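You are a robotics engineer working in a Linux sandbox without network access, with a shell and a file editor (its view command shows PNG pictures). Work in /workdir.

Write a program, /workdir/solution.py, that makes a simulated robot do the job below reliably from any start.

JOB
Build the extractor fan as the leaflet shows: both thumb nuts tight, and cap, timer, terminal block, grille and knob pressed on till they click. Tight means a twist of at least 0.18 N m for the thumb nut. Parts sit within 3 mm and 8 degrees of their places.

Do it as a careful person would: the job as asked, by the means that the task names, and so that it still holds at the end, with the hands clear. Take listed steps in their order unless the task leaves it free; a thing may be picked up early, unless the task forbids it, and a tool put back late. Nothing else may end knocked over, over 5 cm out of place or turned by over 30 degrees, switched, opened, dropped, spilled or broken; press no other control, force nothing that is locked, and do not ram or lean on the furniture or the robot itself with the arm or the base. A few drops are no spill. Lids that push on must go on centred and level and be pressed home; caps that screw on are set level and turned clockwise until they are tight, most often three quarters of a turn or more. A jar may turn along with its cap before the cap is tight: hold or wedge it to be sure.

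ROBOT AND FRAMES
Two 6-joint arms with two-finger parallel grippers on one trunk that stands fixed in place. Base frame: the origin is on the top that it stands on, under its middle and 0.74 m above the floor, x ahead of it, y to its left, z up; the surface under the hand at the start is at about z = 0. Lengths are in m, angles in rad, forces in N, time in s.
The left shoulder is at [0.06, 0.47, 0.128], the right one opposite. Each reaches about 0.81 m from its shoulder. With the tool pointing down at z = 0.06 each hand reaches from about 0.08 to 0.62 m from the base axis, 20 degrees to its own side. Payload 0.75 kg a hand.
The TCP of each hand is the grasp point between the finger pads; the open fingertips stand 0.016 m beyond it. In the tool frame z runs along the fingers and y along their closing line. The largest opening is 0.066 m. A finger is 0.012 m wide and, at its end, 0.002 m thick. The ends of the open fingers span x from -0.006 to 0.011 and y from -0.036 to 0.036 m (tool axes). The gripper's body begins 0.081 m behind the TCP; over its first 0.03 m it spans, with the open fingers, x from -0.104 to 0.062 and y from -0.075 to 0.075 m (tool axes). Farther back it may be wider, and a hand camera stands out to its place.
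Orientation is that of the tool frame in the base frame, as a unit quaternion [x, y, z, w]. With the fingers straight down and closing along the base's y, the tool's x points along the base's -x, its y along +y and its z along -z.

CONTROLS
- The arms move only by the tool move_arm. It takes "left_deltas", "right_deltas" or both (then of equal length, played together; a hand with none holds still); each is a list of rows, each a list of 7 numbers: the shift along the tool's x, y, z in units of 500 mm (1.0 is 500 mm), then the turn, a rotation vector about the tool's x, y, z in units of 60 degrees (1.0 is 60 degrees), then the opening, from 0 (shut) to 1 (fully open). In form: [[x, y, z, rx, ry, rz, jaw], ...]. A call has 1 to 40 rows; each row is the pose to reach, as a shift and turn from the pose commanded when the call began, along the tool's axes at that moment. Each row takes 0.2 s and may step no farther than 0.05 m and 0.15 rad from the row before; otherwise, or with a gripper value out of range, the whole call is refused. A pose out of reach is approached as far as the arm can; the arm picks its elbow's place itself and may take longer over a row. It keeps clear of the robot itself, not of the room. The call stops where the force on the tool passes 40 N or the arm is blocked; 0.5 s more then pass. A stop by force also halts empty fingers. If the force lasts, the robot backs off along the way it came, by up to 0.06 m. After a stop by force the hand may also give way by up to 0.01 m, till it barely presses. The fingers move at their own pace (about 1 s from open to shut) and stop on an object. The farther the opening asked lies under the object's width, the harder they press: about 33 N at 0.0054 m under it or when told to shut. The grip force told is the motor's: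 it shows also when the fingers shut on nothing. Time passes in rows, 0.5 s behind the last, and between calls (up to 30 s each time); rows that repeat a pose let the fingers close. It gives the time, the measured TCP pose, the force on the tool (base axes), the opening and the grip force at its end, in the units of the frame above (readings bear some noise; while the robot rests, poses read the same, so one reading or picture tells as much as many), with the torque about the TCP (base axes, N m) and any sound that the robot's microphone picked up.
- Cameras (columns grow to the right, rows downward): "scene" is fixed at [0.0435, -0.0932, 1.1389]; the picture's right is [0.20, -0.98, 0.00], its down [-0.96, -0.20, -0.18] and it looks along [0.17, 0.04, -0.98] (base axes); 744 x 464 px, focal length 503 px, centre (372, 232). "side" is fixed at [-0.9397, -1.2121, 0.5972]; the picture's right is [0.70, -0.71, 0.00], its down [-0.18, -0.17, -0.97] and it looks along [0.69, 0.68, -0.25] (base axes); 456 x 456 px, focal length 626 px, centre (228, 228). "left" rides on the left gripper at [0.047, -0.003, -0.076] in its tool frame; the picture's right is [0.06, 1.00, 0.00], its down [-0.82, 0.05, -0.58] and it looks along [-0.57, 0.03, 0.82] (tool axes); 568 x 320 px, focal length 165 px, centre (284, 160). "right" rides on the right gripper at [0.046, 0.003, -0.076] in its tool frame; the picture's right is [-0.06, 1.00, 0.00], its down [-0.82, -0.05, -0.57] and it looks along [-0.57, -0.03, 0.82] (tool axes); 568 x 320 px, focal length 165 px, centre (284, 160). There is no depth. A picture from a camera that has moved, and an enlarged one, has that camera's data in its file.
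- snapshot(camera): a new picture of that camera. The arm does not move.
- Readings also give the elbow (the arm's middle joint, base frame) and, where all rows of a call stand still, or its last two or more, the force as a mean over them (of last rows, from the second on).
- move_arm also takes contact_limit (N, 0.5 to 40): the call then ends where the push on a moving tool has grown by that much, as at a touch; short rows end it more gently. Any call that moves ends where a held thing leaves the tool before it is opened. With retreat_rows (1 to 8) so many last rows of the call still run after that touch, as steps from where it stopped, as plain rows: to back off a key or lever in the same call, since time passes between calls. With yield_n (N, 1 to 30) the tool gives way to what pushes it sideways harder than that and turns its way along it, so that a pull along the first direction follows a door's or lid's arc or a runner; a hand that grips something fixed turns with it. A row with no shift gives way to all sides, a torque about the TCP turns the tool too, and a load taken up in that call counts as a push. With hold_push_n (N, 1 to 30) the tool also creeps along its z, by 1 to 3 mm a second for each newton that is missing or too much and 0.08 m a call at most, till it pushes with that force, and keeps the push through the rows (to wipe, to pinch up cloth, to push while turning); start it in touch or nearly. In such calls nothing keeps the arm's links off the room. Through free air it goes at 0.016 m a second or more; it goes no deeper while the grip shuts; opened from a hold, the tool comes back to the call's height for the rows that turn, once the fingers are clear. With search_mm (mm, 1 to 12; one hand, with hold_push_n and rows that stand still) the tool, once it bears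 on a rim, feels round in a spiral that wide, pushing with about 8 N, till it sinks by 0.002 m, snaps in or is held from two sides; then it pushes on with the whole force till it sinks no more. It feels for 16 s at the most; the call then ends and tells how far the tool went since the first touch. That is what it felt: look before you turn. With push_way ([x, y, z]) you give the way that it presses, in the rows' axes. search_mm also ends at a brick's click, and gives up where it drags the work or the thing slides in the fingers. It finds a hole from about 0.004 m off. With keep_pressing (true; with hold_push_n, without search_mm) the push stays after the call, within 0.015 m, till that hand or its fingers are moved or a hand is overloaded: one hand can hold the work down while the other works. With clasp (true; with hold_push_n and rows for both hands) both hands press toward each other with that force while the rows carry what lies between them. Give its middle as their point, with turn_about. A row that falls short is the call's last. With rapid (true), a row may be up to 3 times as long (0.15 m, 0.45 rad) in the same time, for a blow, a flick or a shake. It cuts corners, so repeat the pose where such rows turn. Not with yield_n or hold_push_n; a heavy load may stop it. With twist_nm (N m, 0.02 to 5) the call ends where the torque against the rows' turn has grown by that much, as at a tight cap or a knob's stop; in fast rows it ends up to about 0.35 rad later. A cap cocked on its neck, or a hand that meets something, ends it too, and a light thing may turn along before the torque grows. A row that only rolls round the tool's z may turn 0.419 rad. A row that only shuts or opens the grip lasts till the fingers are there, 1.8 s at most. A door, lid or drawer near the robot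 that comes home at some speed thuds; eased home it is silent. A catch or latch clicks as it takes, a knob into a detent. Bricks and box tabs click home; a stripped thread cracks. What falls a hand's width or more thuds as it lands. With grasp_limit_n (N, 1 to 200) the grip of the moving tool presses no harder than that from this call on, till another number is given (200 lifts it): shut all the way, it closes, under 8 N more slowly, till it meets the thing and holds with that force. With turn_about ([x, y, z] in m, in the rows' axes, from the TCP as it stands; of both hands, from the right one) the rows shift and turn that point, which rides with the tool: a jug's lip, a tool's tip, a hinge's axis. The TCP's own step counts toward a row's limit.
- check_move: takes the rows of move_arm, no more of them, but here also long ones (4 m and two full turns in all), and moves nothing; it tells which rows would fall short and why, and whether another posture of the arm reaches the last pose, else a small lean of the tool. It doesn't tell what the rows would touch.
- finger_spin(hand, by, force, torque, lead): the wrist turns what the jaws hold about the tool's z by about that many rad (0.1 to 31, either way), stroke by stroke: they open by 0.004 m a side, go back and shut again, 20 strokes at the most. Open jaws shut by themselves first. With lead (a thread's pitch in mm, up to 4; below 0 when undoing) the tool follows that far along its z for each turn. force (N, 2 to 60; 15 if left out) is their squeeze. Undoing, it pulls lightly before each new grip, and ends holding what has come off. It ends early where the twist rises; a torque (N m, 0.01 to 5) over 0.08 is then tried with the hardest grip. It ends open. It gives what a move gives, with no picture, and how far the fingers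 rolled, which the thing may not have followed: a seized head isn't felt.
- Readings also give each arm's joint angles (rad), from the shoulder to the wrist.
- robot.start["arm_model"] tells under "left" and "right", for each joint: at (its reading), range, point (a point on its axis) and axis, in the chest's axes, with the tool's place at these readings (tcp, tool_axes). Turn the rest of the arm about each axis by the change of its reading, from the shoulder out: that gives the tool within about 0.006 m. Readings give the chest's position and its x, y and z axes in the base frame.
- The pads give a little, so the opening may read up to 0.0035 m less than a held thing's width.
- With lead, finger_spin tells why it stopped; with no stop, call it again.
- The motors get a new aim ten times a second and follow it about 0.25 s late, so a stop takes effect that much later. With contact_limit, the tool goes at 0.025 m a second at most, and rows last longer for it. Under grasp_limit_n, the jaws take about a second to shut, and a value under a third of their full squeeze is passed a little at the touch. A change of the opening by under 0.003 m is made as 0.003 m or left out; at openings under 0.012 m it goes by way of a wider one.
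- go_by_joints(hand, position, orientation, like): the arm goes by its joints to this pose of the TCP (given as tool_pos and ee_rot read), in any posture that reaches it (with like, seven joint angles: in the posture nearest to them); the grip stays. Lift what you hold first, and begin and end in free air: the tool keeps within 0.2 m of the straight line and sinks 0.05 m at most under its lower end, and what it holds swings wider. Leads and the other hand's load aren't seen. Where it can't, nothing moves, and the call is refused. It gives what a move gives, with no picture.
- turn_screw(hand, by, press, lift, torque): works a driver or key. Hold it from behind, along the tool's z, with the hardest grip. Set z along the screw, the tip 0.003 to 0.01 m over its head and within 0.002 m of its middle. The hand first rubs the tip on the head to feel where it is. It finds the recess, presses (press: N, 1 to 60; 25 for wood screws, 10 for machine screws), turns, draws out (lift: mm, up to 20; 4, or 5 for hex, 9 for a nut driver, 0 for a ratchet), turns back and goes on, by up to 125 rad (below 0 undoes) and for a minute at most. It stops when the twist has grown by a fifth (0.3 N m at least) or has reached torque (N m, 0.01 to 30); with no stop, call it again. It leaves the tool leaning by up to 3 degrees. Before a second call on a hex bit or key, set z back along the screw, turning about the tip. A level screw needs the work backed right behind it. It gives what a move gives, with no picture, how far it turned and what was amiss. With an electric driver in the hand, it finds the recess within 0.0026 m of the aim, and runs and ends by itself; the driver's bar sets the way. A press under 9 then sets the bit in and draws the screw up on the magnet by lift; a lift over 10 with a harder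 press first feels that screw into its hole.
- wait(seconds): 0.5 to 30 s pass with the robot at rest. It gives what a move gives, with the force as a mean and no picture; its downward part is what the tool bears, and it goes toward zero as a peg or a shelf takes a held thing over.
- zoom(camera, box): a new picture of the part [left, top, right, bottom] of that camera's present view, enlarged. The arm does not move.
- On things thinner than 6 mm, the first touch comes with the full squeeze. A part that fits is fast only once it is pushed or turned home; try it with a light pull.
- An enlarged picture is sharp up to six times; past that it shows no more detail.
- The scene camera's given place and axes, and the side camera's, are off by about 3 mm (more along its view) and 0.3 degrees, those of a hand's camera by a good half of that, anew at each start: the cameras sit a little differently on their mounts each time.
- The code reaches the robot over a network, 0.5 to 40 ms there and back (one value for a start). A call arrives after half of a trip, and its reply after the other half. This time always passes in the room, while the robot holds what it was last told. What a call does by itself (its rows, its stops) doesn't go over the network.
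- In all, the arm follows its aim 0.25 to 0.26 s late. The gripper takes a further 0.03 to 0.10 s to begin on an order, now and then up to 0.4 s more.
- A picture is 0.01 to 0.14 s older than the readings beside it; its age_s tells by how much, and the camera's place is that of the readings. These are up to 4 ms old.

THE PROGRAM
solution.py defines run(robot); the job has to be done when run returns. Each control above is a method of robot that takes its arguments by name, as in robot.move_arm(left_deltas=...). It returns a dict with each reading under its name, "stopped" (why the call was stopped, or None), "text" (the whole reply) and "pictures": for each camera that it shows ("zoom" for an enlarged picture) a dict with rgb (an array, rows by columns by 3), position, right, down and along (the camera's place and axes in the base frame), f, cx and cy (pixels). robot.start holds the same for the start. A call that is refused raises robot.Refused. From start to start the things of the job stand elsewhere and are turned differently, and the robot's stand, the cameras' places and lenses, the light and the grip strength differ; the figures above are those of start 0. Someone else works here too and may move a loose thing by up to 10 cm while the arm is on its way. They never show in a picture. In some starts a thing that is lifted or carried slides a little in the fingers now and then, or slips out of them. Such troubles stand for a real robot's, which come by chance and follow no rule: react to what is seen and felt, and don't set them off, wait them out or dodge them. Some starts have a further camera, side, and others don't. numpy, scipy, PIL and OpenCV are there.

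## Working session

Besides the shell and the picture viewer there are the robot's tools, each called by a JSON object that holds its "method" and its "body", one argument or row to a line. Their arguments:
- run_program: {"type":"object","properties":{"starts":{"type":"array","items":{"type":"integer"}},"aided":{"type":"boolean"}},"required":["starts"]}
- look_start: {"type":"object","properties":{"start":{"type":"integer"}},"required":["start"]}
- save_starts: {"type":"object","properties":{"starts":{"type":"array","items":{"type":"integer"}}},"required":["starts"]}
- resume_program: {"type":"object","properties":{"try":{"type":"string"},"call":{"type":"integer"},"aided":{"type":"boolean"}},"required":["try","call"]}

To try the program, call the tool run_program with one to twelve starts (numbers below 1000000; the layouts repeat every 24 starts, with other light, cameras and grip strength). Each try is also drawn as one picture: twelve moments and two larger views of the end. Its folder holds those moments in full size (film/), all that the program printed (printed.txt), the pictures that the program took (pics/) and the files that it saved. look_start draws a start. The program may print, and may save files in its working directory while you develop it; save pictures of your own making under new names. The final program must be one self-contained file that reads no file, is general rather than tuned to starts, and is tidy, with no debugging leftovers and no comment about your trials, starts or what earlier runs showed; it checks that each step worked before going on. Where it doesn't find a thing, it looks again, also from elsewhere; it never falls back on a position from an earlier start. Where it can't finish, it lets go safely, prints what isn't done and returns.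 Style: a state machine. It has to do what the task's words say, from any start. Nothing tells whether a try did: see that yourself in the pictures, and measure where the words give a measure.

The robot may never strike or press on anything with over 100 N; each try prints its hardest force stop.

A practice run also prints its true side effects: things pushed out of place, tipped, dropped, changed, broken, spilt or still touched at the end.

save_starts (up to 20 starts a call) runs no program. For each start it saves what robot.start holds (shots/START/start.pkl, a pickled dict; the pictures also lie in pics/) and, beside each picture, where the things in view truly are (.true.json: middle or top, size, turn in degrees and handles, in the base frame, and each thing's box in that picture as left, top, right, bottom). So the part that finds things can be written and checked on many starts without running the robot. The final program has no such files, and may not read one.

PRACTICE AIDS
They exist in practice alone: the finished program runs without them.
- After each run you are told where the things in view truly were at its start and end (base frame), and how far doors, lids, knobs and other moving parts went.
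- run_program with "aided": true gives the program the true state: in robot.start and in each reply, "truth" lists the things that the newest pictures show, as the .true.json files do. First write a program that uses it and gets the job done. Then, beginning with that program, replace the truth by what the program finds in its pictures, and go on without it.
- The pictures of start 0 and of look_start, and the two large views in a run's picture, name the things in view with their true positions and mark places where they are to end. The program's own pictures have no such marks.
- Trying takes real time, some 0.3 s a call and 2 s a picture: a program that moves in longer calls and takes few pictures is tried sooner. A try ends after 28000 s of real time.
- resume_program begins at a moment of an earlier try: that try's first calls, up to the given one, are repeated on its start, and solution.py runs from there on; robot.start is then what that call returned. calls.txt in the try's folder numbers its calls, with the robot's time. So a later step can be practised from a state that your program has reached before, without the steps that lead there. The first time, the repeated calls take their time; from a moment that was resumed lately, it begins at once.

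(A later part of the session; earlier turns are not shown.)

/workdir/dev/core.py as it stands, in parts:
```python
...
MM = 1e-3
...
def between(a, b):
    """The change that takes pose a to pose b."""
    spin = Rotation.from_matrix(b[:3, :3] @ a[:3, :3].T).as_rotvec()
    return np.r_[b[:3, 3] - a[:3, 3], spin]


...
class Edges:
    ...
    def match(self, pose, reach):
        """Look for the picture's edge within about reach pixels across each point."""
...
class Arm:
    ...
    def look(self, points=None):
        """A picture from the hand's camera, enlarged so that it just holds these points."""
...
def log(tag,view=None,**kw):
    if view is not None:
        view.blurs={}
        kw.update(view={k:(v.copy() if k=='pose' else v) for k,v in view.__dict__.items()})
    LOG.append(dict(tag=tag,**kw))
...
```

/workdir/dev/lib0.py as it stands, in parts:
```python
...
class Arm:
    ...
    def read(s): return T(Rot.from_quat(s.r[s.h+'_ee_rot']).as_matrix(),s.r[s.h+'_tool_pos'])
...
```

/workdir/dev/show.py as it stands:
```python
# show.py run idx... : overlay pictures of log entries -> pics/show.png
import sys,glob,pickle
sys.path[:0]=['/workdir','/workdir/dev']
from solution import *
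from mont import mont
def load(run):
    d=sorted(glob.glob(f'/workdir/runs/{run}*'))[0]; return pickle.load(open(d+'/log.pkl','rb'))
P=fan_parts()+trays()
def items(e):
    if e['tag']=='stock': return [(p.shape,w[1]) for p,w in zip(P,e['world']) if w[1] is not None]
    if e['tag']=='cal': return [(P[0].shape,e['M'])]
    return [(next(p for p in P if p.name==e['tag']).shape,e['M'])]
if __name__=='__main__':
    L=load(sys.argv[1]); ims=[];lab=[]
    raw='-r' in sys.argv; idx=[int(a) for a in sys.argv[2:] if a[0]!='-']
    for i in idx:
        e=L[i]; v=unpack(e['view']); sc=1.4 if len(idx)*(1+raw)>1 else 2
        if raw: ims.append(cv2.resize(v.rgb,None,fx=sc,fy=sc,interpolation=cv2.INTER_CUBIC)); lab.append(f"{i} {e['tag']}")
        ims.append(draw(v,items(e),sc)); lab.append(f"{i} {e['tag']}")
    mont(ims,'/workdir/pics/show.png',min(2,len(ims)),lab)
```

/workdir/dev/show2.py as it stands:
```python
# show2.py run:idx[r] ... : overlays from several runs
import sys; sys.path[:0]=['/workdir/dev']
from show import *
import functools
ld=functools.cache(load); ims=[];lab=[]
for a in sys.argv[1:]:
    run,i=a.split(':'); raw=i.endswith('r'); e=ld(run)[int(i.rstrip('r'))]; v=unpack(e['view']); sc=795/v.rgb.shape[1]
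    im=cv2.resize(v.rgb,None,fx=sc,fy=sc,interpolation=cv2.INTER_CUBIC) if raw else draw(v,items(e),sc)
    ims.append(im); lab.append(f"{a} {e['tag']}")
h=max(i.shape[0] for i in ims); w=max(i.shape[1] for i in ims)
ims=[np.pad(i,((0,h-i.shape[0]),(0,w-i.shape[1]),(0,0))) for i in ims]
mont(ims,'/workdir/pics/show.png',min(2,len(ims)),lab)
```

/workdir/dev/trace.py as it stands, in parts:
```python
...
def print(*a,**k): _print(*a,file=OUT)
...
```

```bash
cd /workdir; awk '/mount hood/{c=1} c' runs/039_start64/trace.txt | sed -n 1,130p | cut -c1-190
```

```text
[493] mount hood t=694
    see 143 back plate 0.74 [ 0.1  0.1  0.3  0.  -0.   0.1]
    load 144 hood 0.81 (0.81) [-0.2  0.2 -0.2  0.1 -0.1  0. ]
    see 145 back plate 0.72 [-0.   0.4 -0.2  0.  -0.  -0.2]
    see 146 hood 0.72 [ 0.1 -0.  -0.1 -0.4  0.  -0. ]
    settle 1.4 1.0 0.8 0.2 [-0.2 -0.  -4.8 -0.1  0.  -0.1]
    push 1.2 2 [-0.6 -1.1 -4.2 -0.   0.1  0.4] [-1.  -1.   8.3] [2.5, 7.4, -0.7]
    push 8.3 2 [ 0.2 -0.5 -5.   0.2 -0.2  0. ] [-0.5 -1.1  3.6] [1.2, 2.3, 2.2]
[510] check hood t=719
    see 147 hood 0.74 [ 0.1  0.7 -3.3 -0.2  0.1 -0.2]
hood: in place
[511] survey thumb nut t=719
    stock 148 []
[515] inspect thumb nut t=730
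    rec 149 thumb nut 1 [('0.86', 'c0.98', [-0.0, -0.0, 1.0])] [-1.2  0.2  0.8]
[517] plan thumb nut t=734
[517] pick thumb nut t=734
    see 150 thumb nut 0.68 [-0.2  0.1 -1.2  0.   0.   0. ]
    settle 0.9 0.1 [-0.1 -0.1  0.5 -0.1 -0.3 -0. ]
    grip 0.0258 33.0
    load 151 thumb nut 0.66 (0.67) [ 0.4 -0.8  0.2  0.   0.  -0. ]
[525] relay thumb nut t=748
    load 152 thumb nut 0.74 (0.74) [-0.3  0.5  0.   0.  -0.   0. ]
    load 153 thumb nut 0.72 (0.72) [ 0.2 -0.4 -0.2  0.1 -0.1 -0. ]
    settle 1.4 0.4 [-0.4 -0.1 -0.  -0.1  0.   0.2]
    push 2.0 1.5 [-0.3  0.2 -1.7  0.   0.   0. ]  [1.5, 3.1, 9.7]
[536] inspect thumb nut t=762
    rec 154 thumb nut 1 [('0.85', 'c0.99', [-0.0, -0.0, 1.0])] [ 0.4 -0.3  1.6]
[538] plan thumb nut t=765
[538] pick thumb nut t=765
    see 155 thumb nut 0.72 [-0.   0.5 -1.7 -0.  -0.   0. ]
    settle 0.8 1.1 2.0 1.2 [-1.1  0.3 -1.6  0.1  0.  -0.1]
    grip 0.0252 33.2
    load 156 thumb nut 0.78 (0.79) [ 0.1 -0.6 -0.1 -0.  -0.1 -0. ]
[551] mount thumb nut t=788
    load 157 thumb nut 0.60 (0.62) [ 0.  -0.2  0.4  0.  -0.   0. ]
    see 158 hood 0.70 [-1.2  0.6  1.5  0.  -0.1  0.5]
    see 159 hood 0.64 [-0.7  1.1  0.7  0.  -0.1  0.7]
    load 160 thumb nut 0.59 (0.60) [-0.2 -0.1  0.1  0.  -0.  -0. ]
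    settle 1.4 0.4 [-0.4  0.2 -0.8  0.2 -0.1  0.1]
    push 5.2 2 [-0.7 -0.4 -4.3 -0.5 -0.1 -0. ] [-1.  -0.4  9.4] [0.5, -0.4, 10.9]
    push 3.9 2 [ 0.5 -0.6 -0.1 -0.3 -0.1 -0. ] [-0.5 -1.1  9.3] [-1.1, 1.1, 18.3]
[564] check thumb nut t=803
    see 161 hood 0.61 [-0.3  0.2  0.9  0.  -0.1  0.1]
    see 162 thumb nut 0.03 0.23 [0. 0. 0. 0. 0. 0.]
thumb nut: the thumb nut is not where it was
[566] recover thumb nut t=803
[566] survey thumb nut t=803
    stock 163 []
[568] inspect thumb nut t=808
    rec 164 thumb nut 1 [('0.44', 'c0.12', [0.0, 1.0, 0.0]), ('0.19', 'c0.17', [0.0, -0.0, 1.0])] [-2.9 -0.3 -1.2]
[570] plan thumb nut t=812
[570] pick thumb nut t=812
    see 165 thumb nut 0.20 0.25 [0. 0. 0. 0. 0. 0.]
thumb nut: the thumb nut is not where it was
[573] recover thumb nut t=823
[573] survey thumb nut t=823
    stock 166 []
[576] inspect thumb nut t=829
    rec 167 thumb nut 1 [('0.19', 'c0.21', [0.0, -0.0, 1.0])] [ 5.2 -1.5  2.4]
thumb nut: it is not where it was seen
[578] recover thumb nut t=833
[578] survey thumb nut t=833
    stock 168 []
[580] inspect thumb nut t=839
    rec 169 thumb nut 1 [('0.82', 'c0.91', [-0.0, 1.0, -0.0]), ('0.33', 'c0.80', [-0.0, 0.0, 1.0])] [ 2.1 -0.1  1.6]
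[583] plan thumb nut t=846
thumb nut: there is no way to take it
[583] recover thumb nut t=846
[583] survey thumb nut t=846
    stock 170 []
[586] inspect thumb nut t=853
    rec 171 thumb nut 1 [('0.83', 'c0.82', [0.0, 1.0, 0.0]), ('0.31', 'c0.78', [-0.0, 0.0, 1.0])] [-0.3  0.7  0.8]
[588] plan thumb nut t=856
thumb nut: there is no way to take it
[588] recover thumb nut t=856
[588] survey thumb nut t=856
    stock 172 []
[590] inspect thumb nut t=861
    rec 173 thumb nut 1 [('0.82', 'c0.97', [-0.0, 1.0, -0.0]), ('0.24', 'c0.91', [-0.0, 0.0, 1.0])] [ 0.1 -0.9 -1.2]
[593] plan thumb nut t=868
thumb nut: there is no way to take it
[593] recover thumb nut t=868
[593] survey thumb nut t=868
    stock 174 []
[596] inspect thumb nut t=876
    rec 175 thumb nut 1 [('0.93', 'c0.97', [0.0, 1.0, 0.0]), ('0.29', 'c0.81', [0.0, 0.0, 1.0])] [2.6 4.  1.1]
[598] plan thumb nut t=880
[598] pick thumb nut t=880
    see 176 thumb nut 0.28 0.53 [-0.3  0.4 -2.3 -0.   0.  -0.1]
    settle 0.4 1.4 2.3 1.0 [ 0.1  1.  -1.3 -0.  -0.2 -0.2]
    grip 0.0252 32.8
    load 177 thumb nut 0.56 (0.52) [-0.1  0.3  0.5  0.4  0.1  0.2]
[609] relay thumb nut t=903
    load 178 thumb nut 0.62 (0.69) [ 1.   0.3 -0.4 -0.   0.1 -0. ]
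    load 179 thumb nut 0.64 (0.71) [ 0.   0.1 -0.1 -0.   0.1 -0. ]
    settle 0.5 0.4 [-0.4  0.1 -0.3 -0.   0.1 -0.3]
    push 1.7 1.5 [-0.  -0.1 -0.9 -0.  -0.  -0. ]  [-0.3, -2.0, 10.1]
[622] inspect thumb nut t=925
    rec 180 thumb nut 1 [('0.80', 'c0.98', [-0.0, 0.0, 1.0]), ('0.44', 'c0.98', [0.0, 1.0, -0.0])] [-0.7  1.7 -2.5]
[625] plan thumb nut t=931
[625] pick thumb nut t=931
    see 181 thumb nut 0.66 [ 0.2  0.  -1.2 -0.  -0.   0. ]
    settle 0.3 0.5 [-0.1  0.5 -0.5 -0.   0.1 -0.1]
    grip 0.0258 32.9
    load 182 thumb nut 0.63 (0.63) [-0.5  1.9  0.5  0.   0.  -0. ]
[633] mount thumb nut t=942
    load 183 thumb nut 0.65 (0.65) [-0.1 -0.2  0.1  0.  -0.   0. ]
    see 184 hood 0.77 [ 2.2 -2.3 -2.4 -0.  -0.  -1.2]
    see 185 hood 0.77 [-0.   0.1 -0.5 -0.  -0.  -0. ]
    load 186 thumb nut 0.66 (0.66) [ 0.2 -0.2  0.1  0.  -0.1  0. ]
    settle 0.4 0.2 [ 0.1  0.2  0.5 -0.1 -0.2  0.1]
    push 6.5 2 [-0.2 -0.4 -7.9  0.3  0.2 -0. ] [-0.2 -0.1  7.1] [0.3, 0.3, 3.7]
    push 1.6 2 [ 0.1  0.1 -1.6 -0.  -0.1 -0. ] [-0.  -0.   5.5] [0.7, -2.3, 4.9]
[647] check thumb nut t=959
    see 187 hood 0.73 [ 0.1 -0.   0.4 -0.  -0.1  0. ]
    see 188 thumb nut 0.73 [-0.1 -0.4 -9.7 -1.6  3.7  0.6]
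[649] steady thumb nut t=959
    settle 0.7 0.8 [ 0.6 -0.6 -0.  -0.2  0.1  0. ]
    push 5.0 6 [ 0.6  0.4 -4.5  0.2 -0.1  0.1]  [4.4, 4.1, 12.4]
[657] tighten thumb nut t=977
    see 189 hood 0.76 [-0.2 -0.2 -0.2  0.1  0.   0.1]
    see 190 thumb nut 0.66 [-0.1  0.4 -0.2 -0.  -0.   0.9]
    settle 1.1 0.2 [-0.1  0.1 -0.1 -0.1  0.   0.3]
    grip 0.0252 33.2
 0.06 -0.03 0.05 0.07 0.14 0.04 0.03    see 191 hood 0.86 [-0.3  0.  -0.4  0.1  0.  -0.2]
    see 192 thumb nut 0.64 [-0.8 -0.1  0.5 -0.  -0.   0.7]
    settle 0.6 0.2 [ 0.2 -0.   1.2 -0.1 -0.1 -0.1]
    grip 0.0252 32.6
 0.01 0.13 0.11 0.01 0.03 0.06 0.12    see 193 hood 0.84 [ 0.2  0.6 -0.1  0.1  0.  -0. ]
```

```bash
cd /workdir; sed -n 1,34p runs/039_start76/trace.txt | cut -c1-190
```

```text
[0] survey back plate t=0
    stock 0 []
[2] learn_left back plate t=3
    cal [0.8 0.5 0.4 0.5 1.5 0.5 0.6] [-2.4 -1.2  0.   0.   0.  -0.3]
    cal [0.7 0.4 0.4 0.8 1.5 0.6 0.6 1. ] [-2.3 -1.3  0.   0.   0.  -0.3]
[21] survey back plate t=55
    stock 9 []
[22] place_plate back plate t=55
    see 10 back plate 0.81 [ 0.1 -0.4  0.2  0.   0.   0. ]
    settle 2.1 1.9 0.7 [-0.3  0.6  0.4  0.2  0.2  0.3]
    grip 0.0025 32.9
    load 11 back plate 0.84 (0.84) [-0.2 -0.5 -0.   0.2 -0.  -0.5]
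    load 12 back plate 0.83 (0.83) [ 0.2  0.2  0.3  0.2 -0.  -0. ]
    settle 1.3 0.9 [ 0.6 -0.7  1.1 -0.  -0.3  0.1]
    push 3.3 1.5 [-1.  -0.3 -3.2 -0.2 -0.2  0. ]  [2.0, -4.4, 10.3]
    see 13 back plate 0.80 [0.1 0.4 0.2 0.  0.  0.2]
back plate: in place
[44] survey motor t=97
    stock 14 []
[47] learn_right motor t=103
    cal [8.6 1.7 1.5 2.  1.  1.9 0.7] [ 0. -0.  0. -0.  0.  0.]
    cal [8.7 1.7 1.4 2.  1.  1.7 0.7 0.9] [ 0. -0.  0. -0.  0.  0.]
motor: the right hand could not calibrate itself on the back plate
[65] recover motor t=142
[65] survey motor t=142
    stock 23 []
[67] learn_right motor t=147
    cal [8.9 1.2 1.8 2.  1.3 1.9 1.2] [ 0. -0.  0. -0.  0.  0.]
    cal [9.1 1.2 1.7 2.  1.2 1.7 1.3 1.2] [ 0. -0.  0. -0.  0.  0.]
motor: the right hand could not calibrate itself on the back plate
[85] recover motor t=185
[85] survey motor t=185
    stock 32 []
[87] learn_right motor t=190
```

```bash
cd /workdir; awk '/^\[657\]/{c=1} c' runs/039_start64/trace.txt | grep -v -E "settle|grip|see .* hood" | cut -c1-200 | sed -n 1,60p; awk '/^\[657\]/{c=1} c' runs/039_start64/trace.txt | grep -E '^\[' | wc -l;  awk '/^\[657\]/{c=1} c' runs/039_start64/trace.txt | grep -E '^\[' | tail -30 | tr '\n' ';'
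```

```text
[657] tighten thumb nut t=977
    see 190 thumb nut 0.66 [-0.1  0.4 -0.2 -0.  -0.   0.9]
    see 192 thumb nut 0.64 [-0.8 -0.1  0.5 -0.  -0.   0.7]
    see 194 thumb nut 0.66 [-0.2 -0.3 -0.6 -0.  -0.   0.8]
    see 196 thumb nut 0.64 [ 0.1  0.1  0.3 -0.  -0.   0.2]
    see 198 thumb nut 0.66 [ 0.5  0.1  0.1 -0.  -0.   0.4]
    see 200 thumb nut 0.65 [-0.5 -0.3 -0.   0.  -0.   0.3]
    see 202 thumb nut 0.66 [ 0.7  0.6 -0.2 -0.  -0.   0.4]
    see 204 thumb nut 0.65 [-0.1 -0.2  0.1 -0.  -0.   0.7]
    see 206 thumb nut 0.67 [-0.6 -0.6  0.4  0.  -0.1  0. ]
    see 208 thumb nut 0.65 [ 0.8  1.  -0.4 -0.  -0.   0.4]
    see 210 thumb nut 0.67 [-0.5 -0.8  0.3  0.  -0.   0.2]
    see 212 thumb nut 0.65 [ 0.9  0.2 -0.6 -0.  -0.   0.2]
    see 214 thumb nut 0.67 [-0.3 -0.   0.6  0.  -0.   0.3]
    see 216 thumb nut 0.65 [-0.4 -0.  -0.5 -0.  -0.   0.3]
 0.09 -0.01 0.06 -0.01 0.02 0.02thumb nut: it does not get tight
[936] recover thumb nut t=1519
[938] survey thumb nut t=1521
    stock 217 []
[943] inspect thumb nut t=1536
[945] check thumb nut t=1542
    see 219 thumb nut 0.68 [ 0.8  0.6 -0.9  0.9 -2.1  0.4]
[947] steady thumb nut t=1542
    push 5.0 6 [ 0.2 -0.6 -3.4  0.1 -0.1 -0.1]  [0.5, 0.6, 9.8]
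[956] tighten thumb nut t=1566
    see 221 thumb nut 0.69 [-0.2 -0.1  0.9  0.1 -0.  -0.1]
    see 223 thumb nut 0.69 [ 0.5 -0.4  0.1  0.  -0.  -0.1]
    see 225 thumb nut 0.68 [-0.7 -0.1 -0.1  0.  -0.  -0. ]
    see 227 thumb nut 0.70 [-0.1 -0.3  0.1  0.  -0.  -0. ]
    see 229 thumb nut 0.67 [-0.2  0.3 -0.2  0.  -0.  -0.1]
    see 231 thumb nut 0.66 [-0.2 -0.5 -0.   0.  -0.  -0. ]
    see 233 thumb nut 0.71 [ 0.3  0.  -0.   0.  -0.  -0.1]
    see 235 thumb nut 0.66 [ 0.8 -0.5 -0.1  0.  -0.  -0.1]
    see 237 thumb nut 0.69 [-0.9  0.   0.1  0.  -0.   0. ]
    see 239 thumb nut 0.68 [ 0.   0.4 -0.1  0.  -0.  -0. ]
    see 241 thumb nut 0.71 [ 0.2  0.   0.2  0.  -0.  -0.1]
    see 243 thumb nut 0.66 [ 0.8  0.  -0.1  0.  -0.  -0. ]
    see 245 thumb nut 0.71 [-0.8 -0.2 -0.   0.  -0.   0. ]
    see 247 thumb nut 0.66 [-0.1  0.4 -0.   0.  -0.  -0. ]
 -0.06 -0.01 -0.02 -0.01 -0.02 -0.02thumb nut: it does not get tight
[1238] recover thumb nut t=2109
[1240] survey thumb nut t=2111
    stock 248 []
[1245] inspect thumb nut t=2126
[1247] check thumb nut t=2133
    see 250 thumb nut 0.68 [ 0.9 -0.3 -1.2 -0.4 -0.3  0.2]
[1249] steady thumb nut t=2133
    push 5.0 6 [ 0.3  0.8 -2.3  0.4 -0.2  0.2]  [4.4, 5.6, 13.8]
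[1258] tighten thumb nut t=2156
    see 252 thumb nut 0.73 [-0.3 -0.1  1.2  0.1 -0.   0. ]
    see 254 thumb nut 0.68 [-0.8 -0.1  0.1  0.1 -0.   0.1]
    see 256 thumb nut 0.70 [ 1.   0.2 -0.1  0.  -0.  -0.1]
    see 258 thumb nut 0.71 [ 0.1 -0.2  0.1  0.  -0.  -0. ]
    see 260 thumb nut 0.67 [-0.1  0.7  0.   0.  -0.  -0. ]
    see 262 thumb nut 0.72 [-0.7 -1.  -0.   0.  -0.   0. ]
    see 264 thumb nut 0.67 [ 0.   0.7  0.   0.  -0.  -0. ]
    see 266 thumb nut 0.72 [ 0.5 -0.1  0.1  0.  -0.  -0.1]
    see 268 thumb nut 0.66 [ 0.2 -0.5 -0.2  0.  -0.  -0. ]
    see 270 thumb nut 0.68 [-0.   0.3  0.   0.  -0.  -0. ]
    see 272 thumb nut 0.70 [ 0.3 -0.2  0.   0.  -0.  -0. ]
19
[657] tighten thumb nut t=977;[936] recover thumb nut t=1519;[938] survey thumb nut t=1521;[943] inspect thumb nut t=1536;[945] check thumb nut t=1542;[947] steady thumb nut t=1542;[956] tighten thumb nut t=1566;[1238] recover thumb nut t=2109;[1240] survey thumb nut t=2111;[1245] inspect thumb nut t=2126;[1247] check thumb nut t=2133;[1249] steady thumb nut t=2133;[1258] tighten thumb nut t=2156;[1535] recover thumb nut t=2700;[1537] survey thumb nut t=2702;[1542] inspect thumb nut t=2717;[1544] check thumb nut t=2723;[1546] steady thumb nut t=2723;[1555] tighten thumb nut t=2747;
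```

```bash
cd /workdir; python dev/show2.py 039_start64:159 039_start64:160 039_start64:185 039_start64:188 039_start76:15 039_start76:16
```

```text
(no output)
```

View /workdir/pics/show.png

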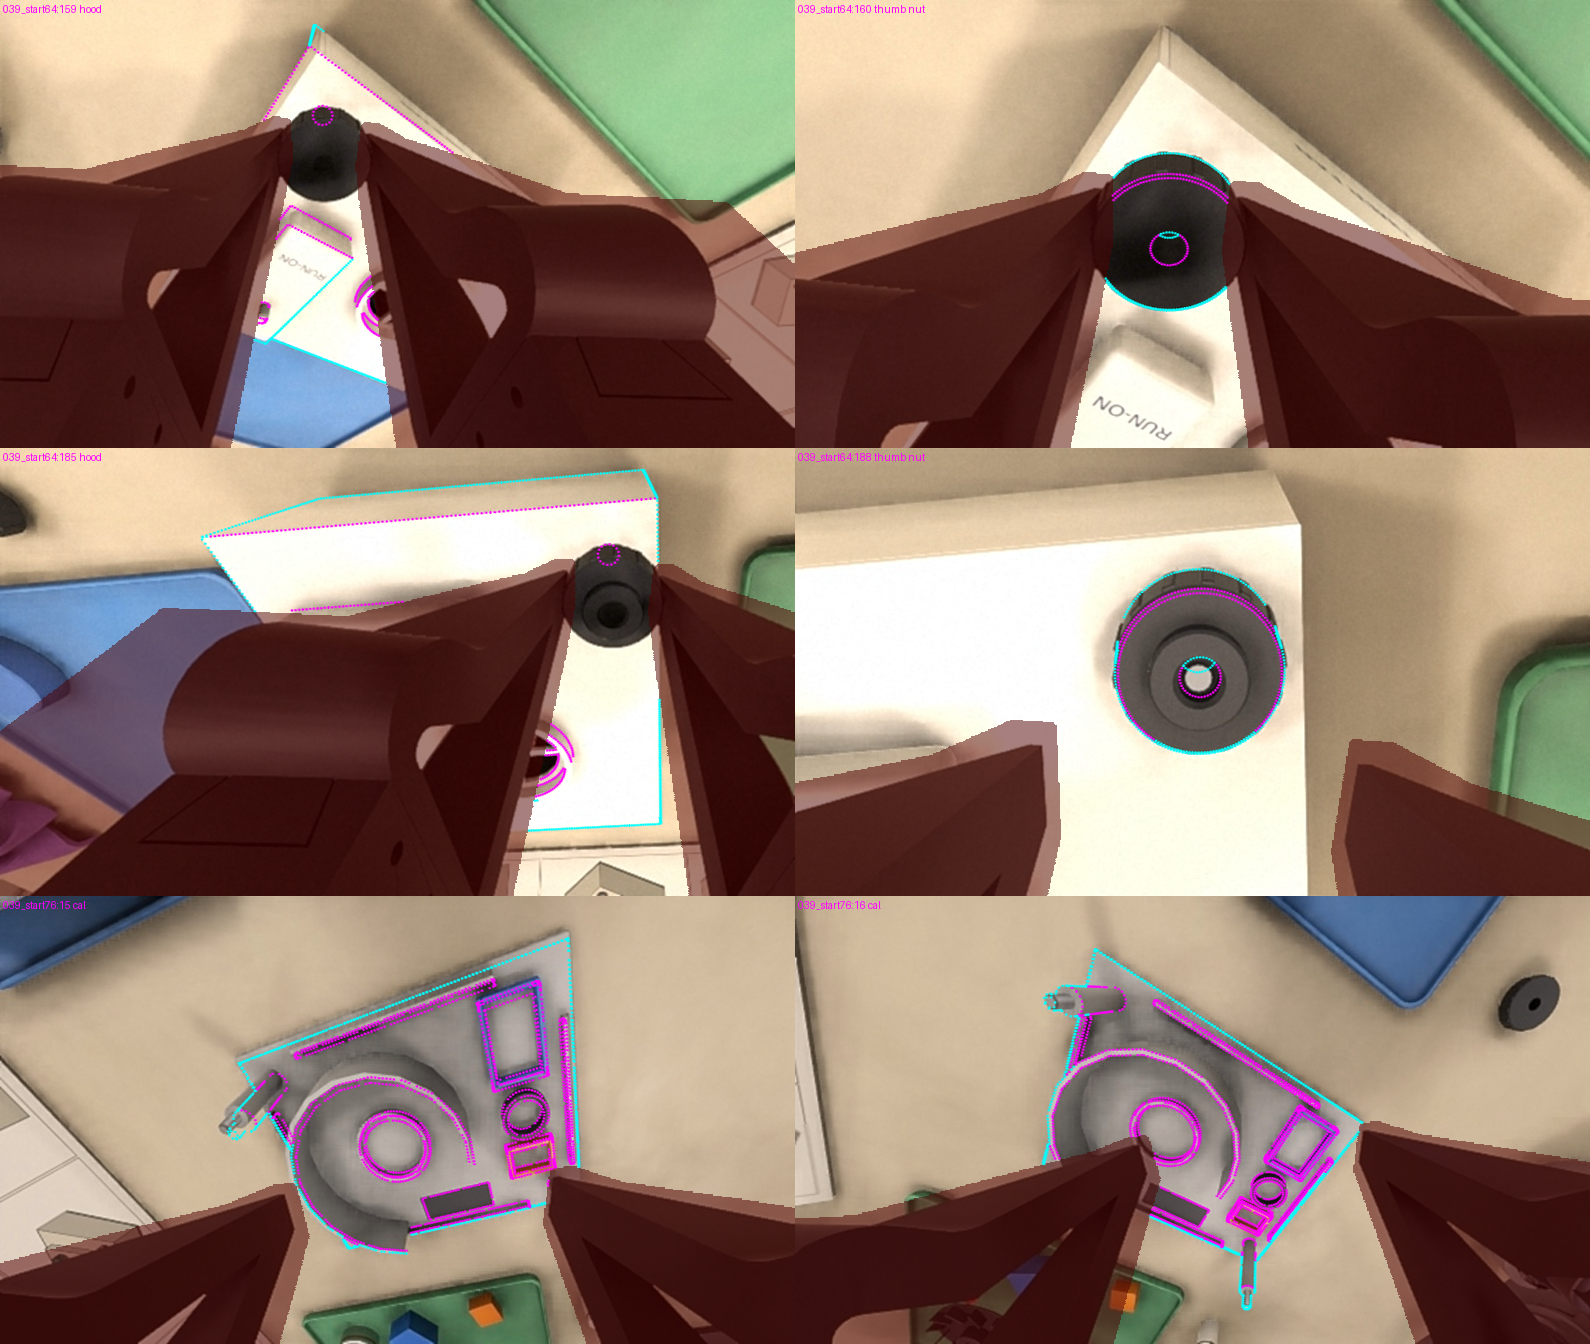

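```bash
cd /workdir; cat > dev/t49.py <<'P'
import glob,re,collections,sys,numpy as np
D=collections.defaultdict(list); N=collections.defaultdict(list)
num=lambda s:[float(x) for x in s.split()]
for d in sorted(sum((glob.glob(f'runs/{a}*') for a in sys.argv[1:]),[])):
    T=open(d+'/trace.txt').read()
    for m in re.finditer(r'\[(\d+)\] mount ([a-z ]+) t=\d+\n((?:[^\[].*\n)*)\[\d+\] (\w+).*\n((?:[^\[].*\n)*)',T):
        L=m[3].split('\n'); P=[]
        for k,l in enumerate(L):
            x=re.match(r'\s+push (\S+) 2 \[(.*?)\] \[(.*?)\]',l)
            if x: P.append((L[k-1].split()[0]=='push',float(x[1]),-num(x[2])[2],num(x[3])[2]))
        N[m[2]].append(sum(not p[0] for p in P))
        for a,b in zip(P,P[1:]):
            if b[0]: D[m[2]].append((b[3],a[3],b[1],b[2],d[5:],m[1],'FAIL' if 'not where' in m[5] else ''))
for n in('motor','impeller','capacitor','hood','thumb nut'):
    v=sorted(D[n],reverse=True); print(n,len(v),'final h pct',np.percentile([x[0] for x in v],[5,50,95]).round(1),'probes',sorted(collections.Counter(N[n]).items()))
    for x in v[:7 if n=='thumb nut' else 4]: print('    final %.1f first %.1f asked %.1f moved %.1f'%x[:4],*x[4:])
P
python dev/t49.py 034 036 037 039
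```

```text
motor 51 final h pct [-1.4  0.1  2. ] probes [(0, 5), (1, 47), (2, 4), (8, 2)]
    final 3.5 first 3.7 asked 3.7 moved 0.1 037_start55 104 
    final 2.8 first 3.5 asked 3.5 moved 0.7 037_start55 129 
    final 2.6 first 3.3 asked 3.3 moved 0.7 037_start55 77 
    final 1.5 first 2.8 asked 2.8 moved 1.3 034_start36 78 
impeller 44 final h pct [-0.5 -0.2  0.3] probes [(1, 41), (2, 3)]
    final 0.4 first 21.7 asked 21.7 moved 21.3 036_start29 104 
    final 0.4 first 21.1 asked 21.1 moved 20.7 034_start34 105 
    final 0.3 first 19.9 asked 19.9 moved 19.6 037_start55 186 
    final 0.2 first 23.4 asked 23.4 moved 23.2 039_start67 108 
capacitor 43 final h pct [-1.8 -1.  -0.1] probes [(1, 41), (2, 2)]
    final 0.0 first 6.2 asked 6.2 moved 6.2 037_start53 232 
    final -0.1 first 5.1 asked 5.1 moved 5.2 036_start24 256 
    final -0.1 first 4.1 asked 4.1 moved 4.2 037_start60 231 
    final -0.2 first 5.3 asked 5.3 moved 5.5 039_start75 224 
hood 43 final h pct [-0.7  0.4  3.7] probes [(1, 31), (2, 11), (3, 1)]
    final 5.8 first 10.7 asked 10.7 moved 5.0 036_start24 346 
    final 4.7 first 7.1 asked 7.1 moved 2.5 037_start50 334 
    final 3.7 first 10.1 asked 10.1 moved 6.6 036_start29 301 
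    final 3.7 first 8.4 asked 8.4 moved 4.8 037_start48 328 
thumb nut 86 final h pct [3.6 5.1 6.2] probes [(1, 66), (2, 15), (3, 5), (8, 1)]
    final 9.3 first 9.4 asked 3.9 moved 0.1 039_start64 551 FAIL
    final 6.8 first 7.6 asked 2.1 moved 0.8 036_start37 717 
    final 6.7 first 9.2 asked 3.7 moved 2.6 039_start66 592 
    final 6.6 first 6.6 asked 1.1 moved 0.0 037_start49 595 
    final 6.2 first 9.6 asked 4.1 moved 3.4 039_start74 616 
    final 6.2 first 9.6 asked 4.1 moved 3.4 037_start50 590 
    final 6.2 first 9.2 asked 3.7 moved 3.0 037_start58 580 
```

```bash
cd /workdir; cat dev/show2.py; python dev/show2.py 039_start64:169r 039_start64:175r 039_start64:180r 039_start64:158r
```

```text
# show2.py run:idx[r] ... : overlays from several runs
import sys; sys.path[:0]=['/workdir/dev']
from show import *
import functools
ld=functools.cache(load); ims=[];lab=[]
for a in sys.argv[1:]:
    run,i=a.split(':'); raw=i.endswith('r'); e=ld(run)[int(i.rstrip('r'))]; v=unpack(e['view']); sc=795/v.rgb.shape[1]
    im=cv2.resize(v.rgb,None,fx=sc,fy=sc,interpolation=cv2.INTER_CUBIC) if raw else draw(v,items(e),sc)
    ims.append(im); lab.append(f"{a} {e['tag']}")
h=max(i.shape[0] for i in ims); w=max(i.shape[1] for i in ims)
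ims=[np.pad(i,((0,h-i.shape[0]),(0,w-i.shape[1]),(0,0))) for i in ims]
mont(ims,'/workdir/pics/show.png',min(2,len(ims)),lab)
```

View /workdir/pics/show.png

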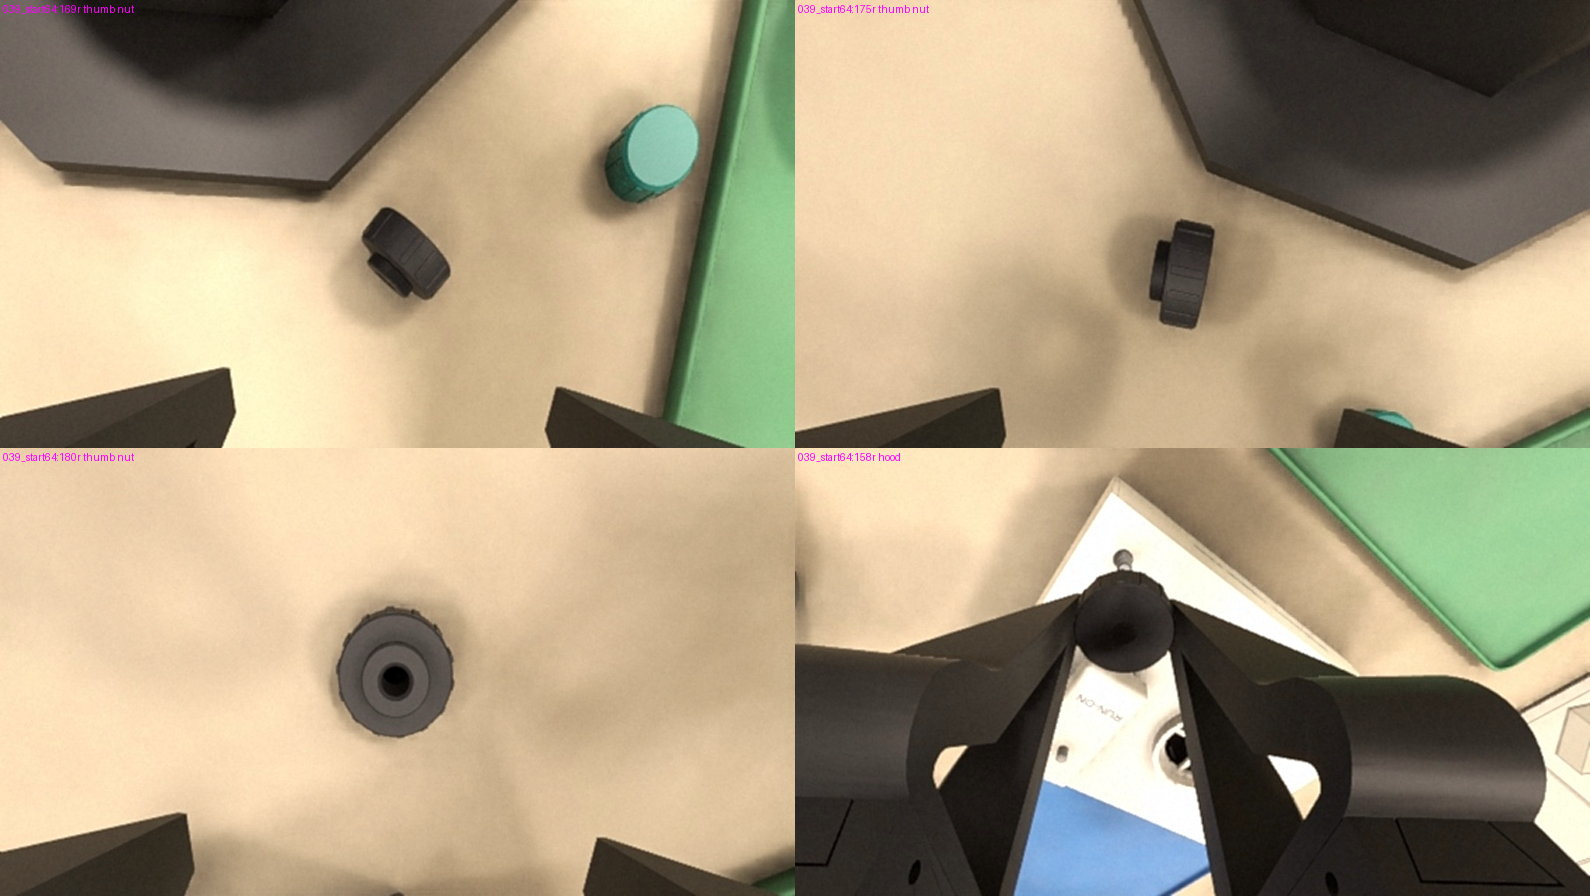

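```bash
cd /workdir; cat > dev/t50.py <<'P'
# nut mounts: viewing direction against probes and drift
import sys; sys.path[:0]=['/workdir/dev']
from core import *
import glob,re
R=[]
for d in sorted(sum((glob.glob(f'runs/{a}*') for a in sys.argv[1:]),[])):
    T=open(d+'/trace.txt').read(); L=pickle.load(open(d+'/log.pkl','rb'))
    for m in re.finditer(r'\[(\d+)\] mount thumb nut t=\d+\n((?:[^\[].*\n)*)\[\d+\] (\w+)',T):
        S=[int(x) for x in re.findall(r'see (\d+) hood',m[2])]; ld=[int(x) for x in re.findall(r'load (\d+)',m[2])]
        if len(S)<2: continue
        e=L[S[1]]; H=e['M']; tool=L[ld[1]]['load']; loc=inv(H)@tool; out=loc[:2,3]/norm(loc[:2,3]); look=-loc[:2,0]/norm(loc[:2,0])
        ang=np.degrees(np.arctan2(out[0]*look[1]-out[1]*look[0],out@look))
        R.append((int(loc[0,3]>0),round(ang),len(S)-1,round(H[2,3]/MM-6,1),round(np.degrees(between(L[S[0]]['before'],H)[5]),1),d[5:]))
import collections
G=collections.defaultdict(list)
for r in R: G[r[0],int(np.round(r[1]/20)*20)].append(r)
for k in sorted(G): v=G[k]; print(k,len(v),'probes',[x[2] for x in v],'z %.1f+-%.1f'%(np.mean([x[3] for x in v]),np.std([x[3] for x in v])),'yaw %.1f+-%.1f'%(np.mean([x[4] for x in v]),np.std([x[4] for x in v])))
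P
python dev/t50.py 034 036 037 039; sed -n '/^\[77\]/,/^\[104\]/p' runs/037_start55/trace.txt | cut -c1-150 | head -16
```

```text
(0, -60) 1 probes [1] z -0.8+-0.0 yaw -0.1+-0.0
(0, -20) 37 probes [1, 1, 1, 1, 3, 1, 1, 2, 1, 1, 1, 1, 2, 1, 1, 2, 1, 2, 1, 1, 1, 1, 1, 2, 3, 2, 1, 3, 1, 1, 1, 1, 3, 1, 2, 2, 3] z -0.2+-0.4 yaw -0.1+-0.1
(0, 0) 4 probes [1, 1, 1, 1] z 0.1+-0.6 yaw -0.1+-0.1
(1, -140) 1 probes [1] z 0.0+-0.0 yaw -1.2+-0.0
(1, 120) 1 probes [2] z -0.4+-0.0 yaw -1.5+-0.0
(1, 140) 22 probes [1, 1, 1, 1, 1, 2, 1, 1, 1, 1, 1, 1, 1, 2, 1, 2, 1, 1, 1, 1, 1, 2] z 0.1+-0.3 yaw 0.0+-0.1
(1, 160) 21 probes [1, 1, 1, 1, 2, 1, 1, 1, 1, 1, 1, 1, 1, 1, 1, 8, 1, 1, 1, 2, 1] z 0.9+-0.5 yaw 0.5+-0.3
[77] mount motor t=167
    load 27 motor 0.65 (0.63) [-2.9  0.3  3.9  0.  -0.   0. ]
    see 28 back plate 0.79 [-0.4 -0.2  0.2  0.   0.   0.1]
    see 29 back plate 0.71 [ 0.  -0.  -0.5  0.   0.  -0. ]
    load 30 motor 0.57 (0.59) [-0.4 -0.   0.6  0.1 -0.1 -0. ]
    settle 0.9 0.5 1.5 1.6 0.7 [ 0.1 -0.7  0.6 -0.2  0.   0. ]
    push 6.6 2 [ 0.3  1.9 -6.9  0.2 -0.1  0.4] [0.5 1.2 3.3] [-0.9, -1.2, 6.8]
    push 3.3 2 [ 0.4 -0.8 -0.7 -0.4 -0.3 -0. ] [1.  0.1 2.6] [-1.6, 1.3, 11.5]
[93] check motor t=186
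    see 31 back plate 0.71 [ 0. -0. -0.  0.  0. -0.]
    see 32 motor 0.42 0.50 [ 0.3 -1.3  1.2  0.6 -2.2 -0. ]
[95] plan motor t=186
[95] pick motor t=186
    see 33 motor 0.46 0.51 [ 0.9 -1.   0.1 -0.  -0.  -0.8]
    settle 0.9 1.0 0.8 [-0.8 -0.1 -1.6  0.  -0.  -0.4]
    grip 0.0422 32.4
```

```bash
cd /workdir; sed -n '/^\[104\]/,/impeller/p' runs/037_start55/trace.txt | grep -v settle | cut -c1-110 | head -30; python dev/show2.py 037_start55:26 037_start55:30 037_start55:32 037_start55:32r
```

```text
[104] mount motor t=198
    load 35 motor 0.47 (0.51) [ 0.3  0.  -0.2 -0.2 -0.1  0. ]
    see 36 back plate 0.79 [-0.2 -0.1  0.4  0.  -0.   0. ]
    see 37 back plate 0.75 [ 0.1  0.   0.1 -0.   0.  -0. ]
    load 38 motor 0.52 (0.51) [ 0.2  0.3 -0.2 -0.1 -0.1  0. ]
    push 5.9 2 [-0.3 -1.3 -5.8 -0.3 -0.3  0. ] [ 0.3 -1.4  3.7] [4.4, -7.2, 8.5]
    push 3.7 2 [ 0.2 -0.9 -0.1 -0.3 -0.2  0. ] [ 0.6 -2.4  3.5] [3.5, -4.6, 14.5]
[118] check motor t=215
    see 39 back plate 0.68 [-0.   0.1 -0.3  0.   0.  -0.1]
    see 40 motor 0.51 0.51 [ 0.  -0.3  0.9 -1.7 -0.3  0. ]
[120] plan motor t=215
[120] pick motor t=215
    see 41 motor 0.49 0.49 [ 0.  -0.3  0.1 -0.  -0.   0.3]
    grip 0.041 33.0
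    load 42 motor 0.52 (0.62) [-1.  -0.7  1.4 -0.  -0.2 -0. ]
[129] mount motor t=227
    load 43 motor 0.51 (0.61) [ 0.2 -0.3 -0.2  0.1  0.  -0. ]
    see 44 back plate 0.78 [ 0.  -0.   0.1  0.  -0.   0.1]
    see 45 back plate 0.74 [ 0.  -0.3 -0.1 -0.   0.  -0. ]
    load 46 motor 0.48 (0.66) [-0.5  0.1  0.9  0.1 -0.1 -0. ]
    push 5.2 2 [-0.4 -0.3 -5.3 -0.1  0.1  0.2] [0.  0.5 3.5] [-2.2, 1.8, 2.4]
    push 3.5 2 [ 0.3 -0.6 -0.7 -0.2 -0.  -0.1] [ 0.4 -0.2  2.8] [-3.8, 5.9, 8.1]
[145] check motor t=247
    see 47 back plate 0.72 [-0.1  0.1 -0.2  0.   0.  -0. ]
    see 48 motor 0.45 0.42 [-0.7  1.   3.1  1.4  0.8 -0. ]
[147] plan motor t=247
[147] pick motor t=247
    see 49 motor 0.45 0.42 [-0.2 -0.1 -0.4 -0.   0.   0.3]
    grip 0.041 32.7
    load 50 motor 0.58 (0.75) [-1.6 -0.3  1.7  0.2 -0.  -0.2]
```

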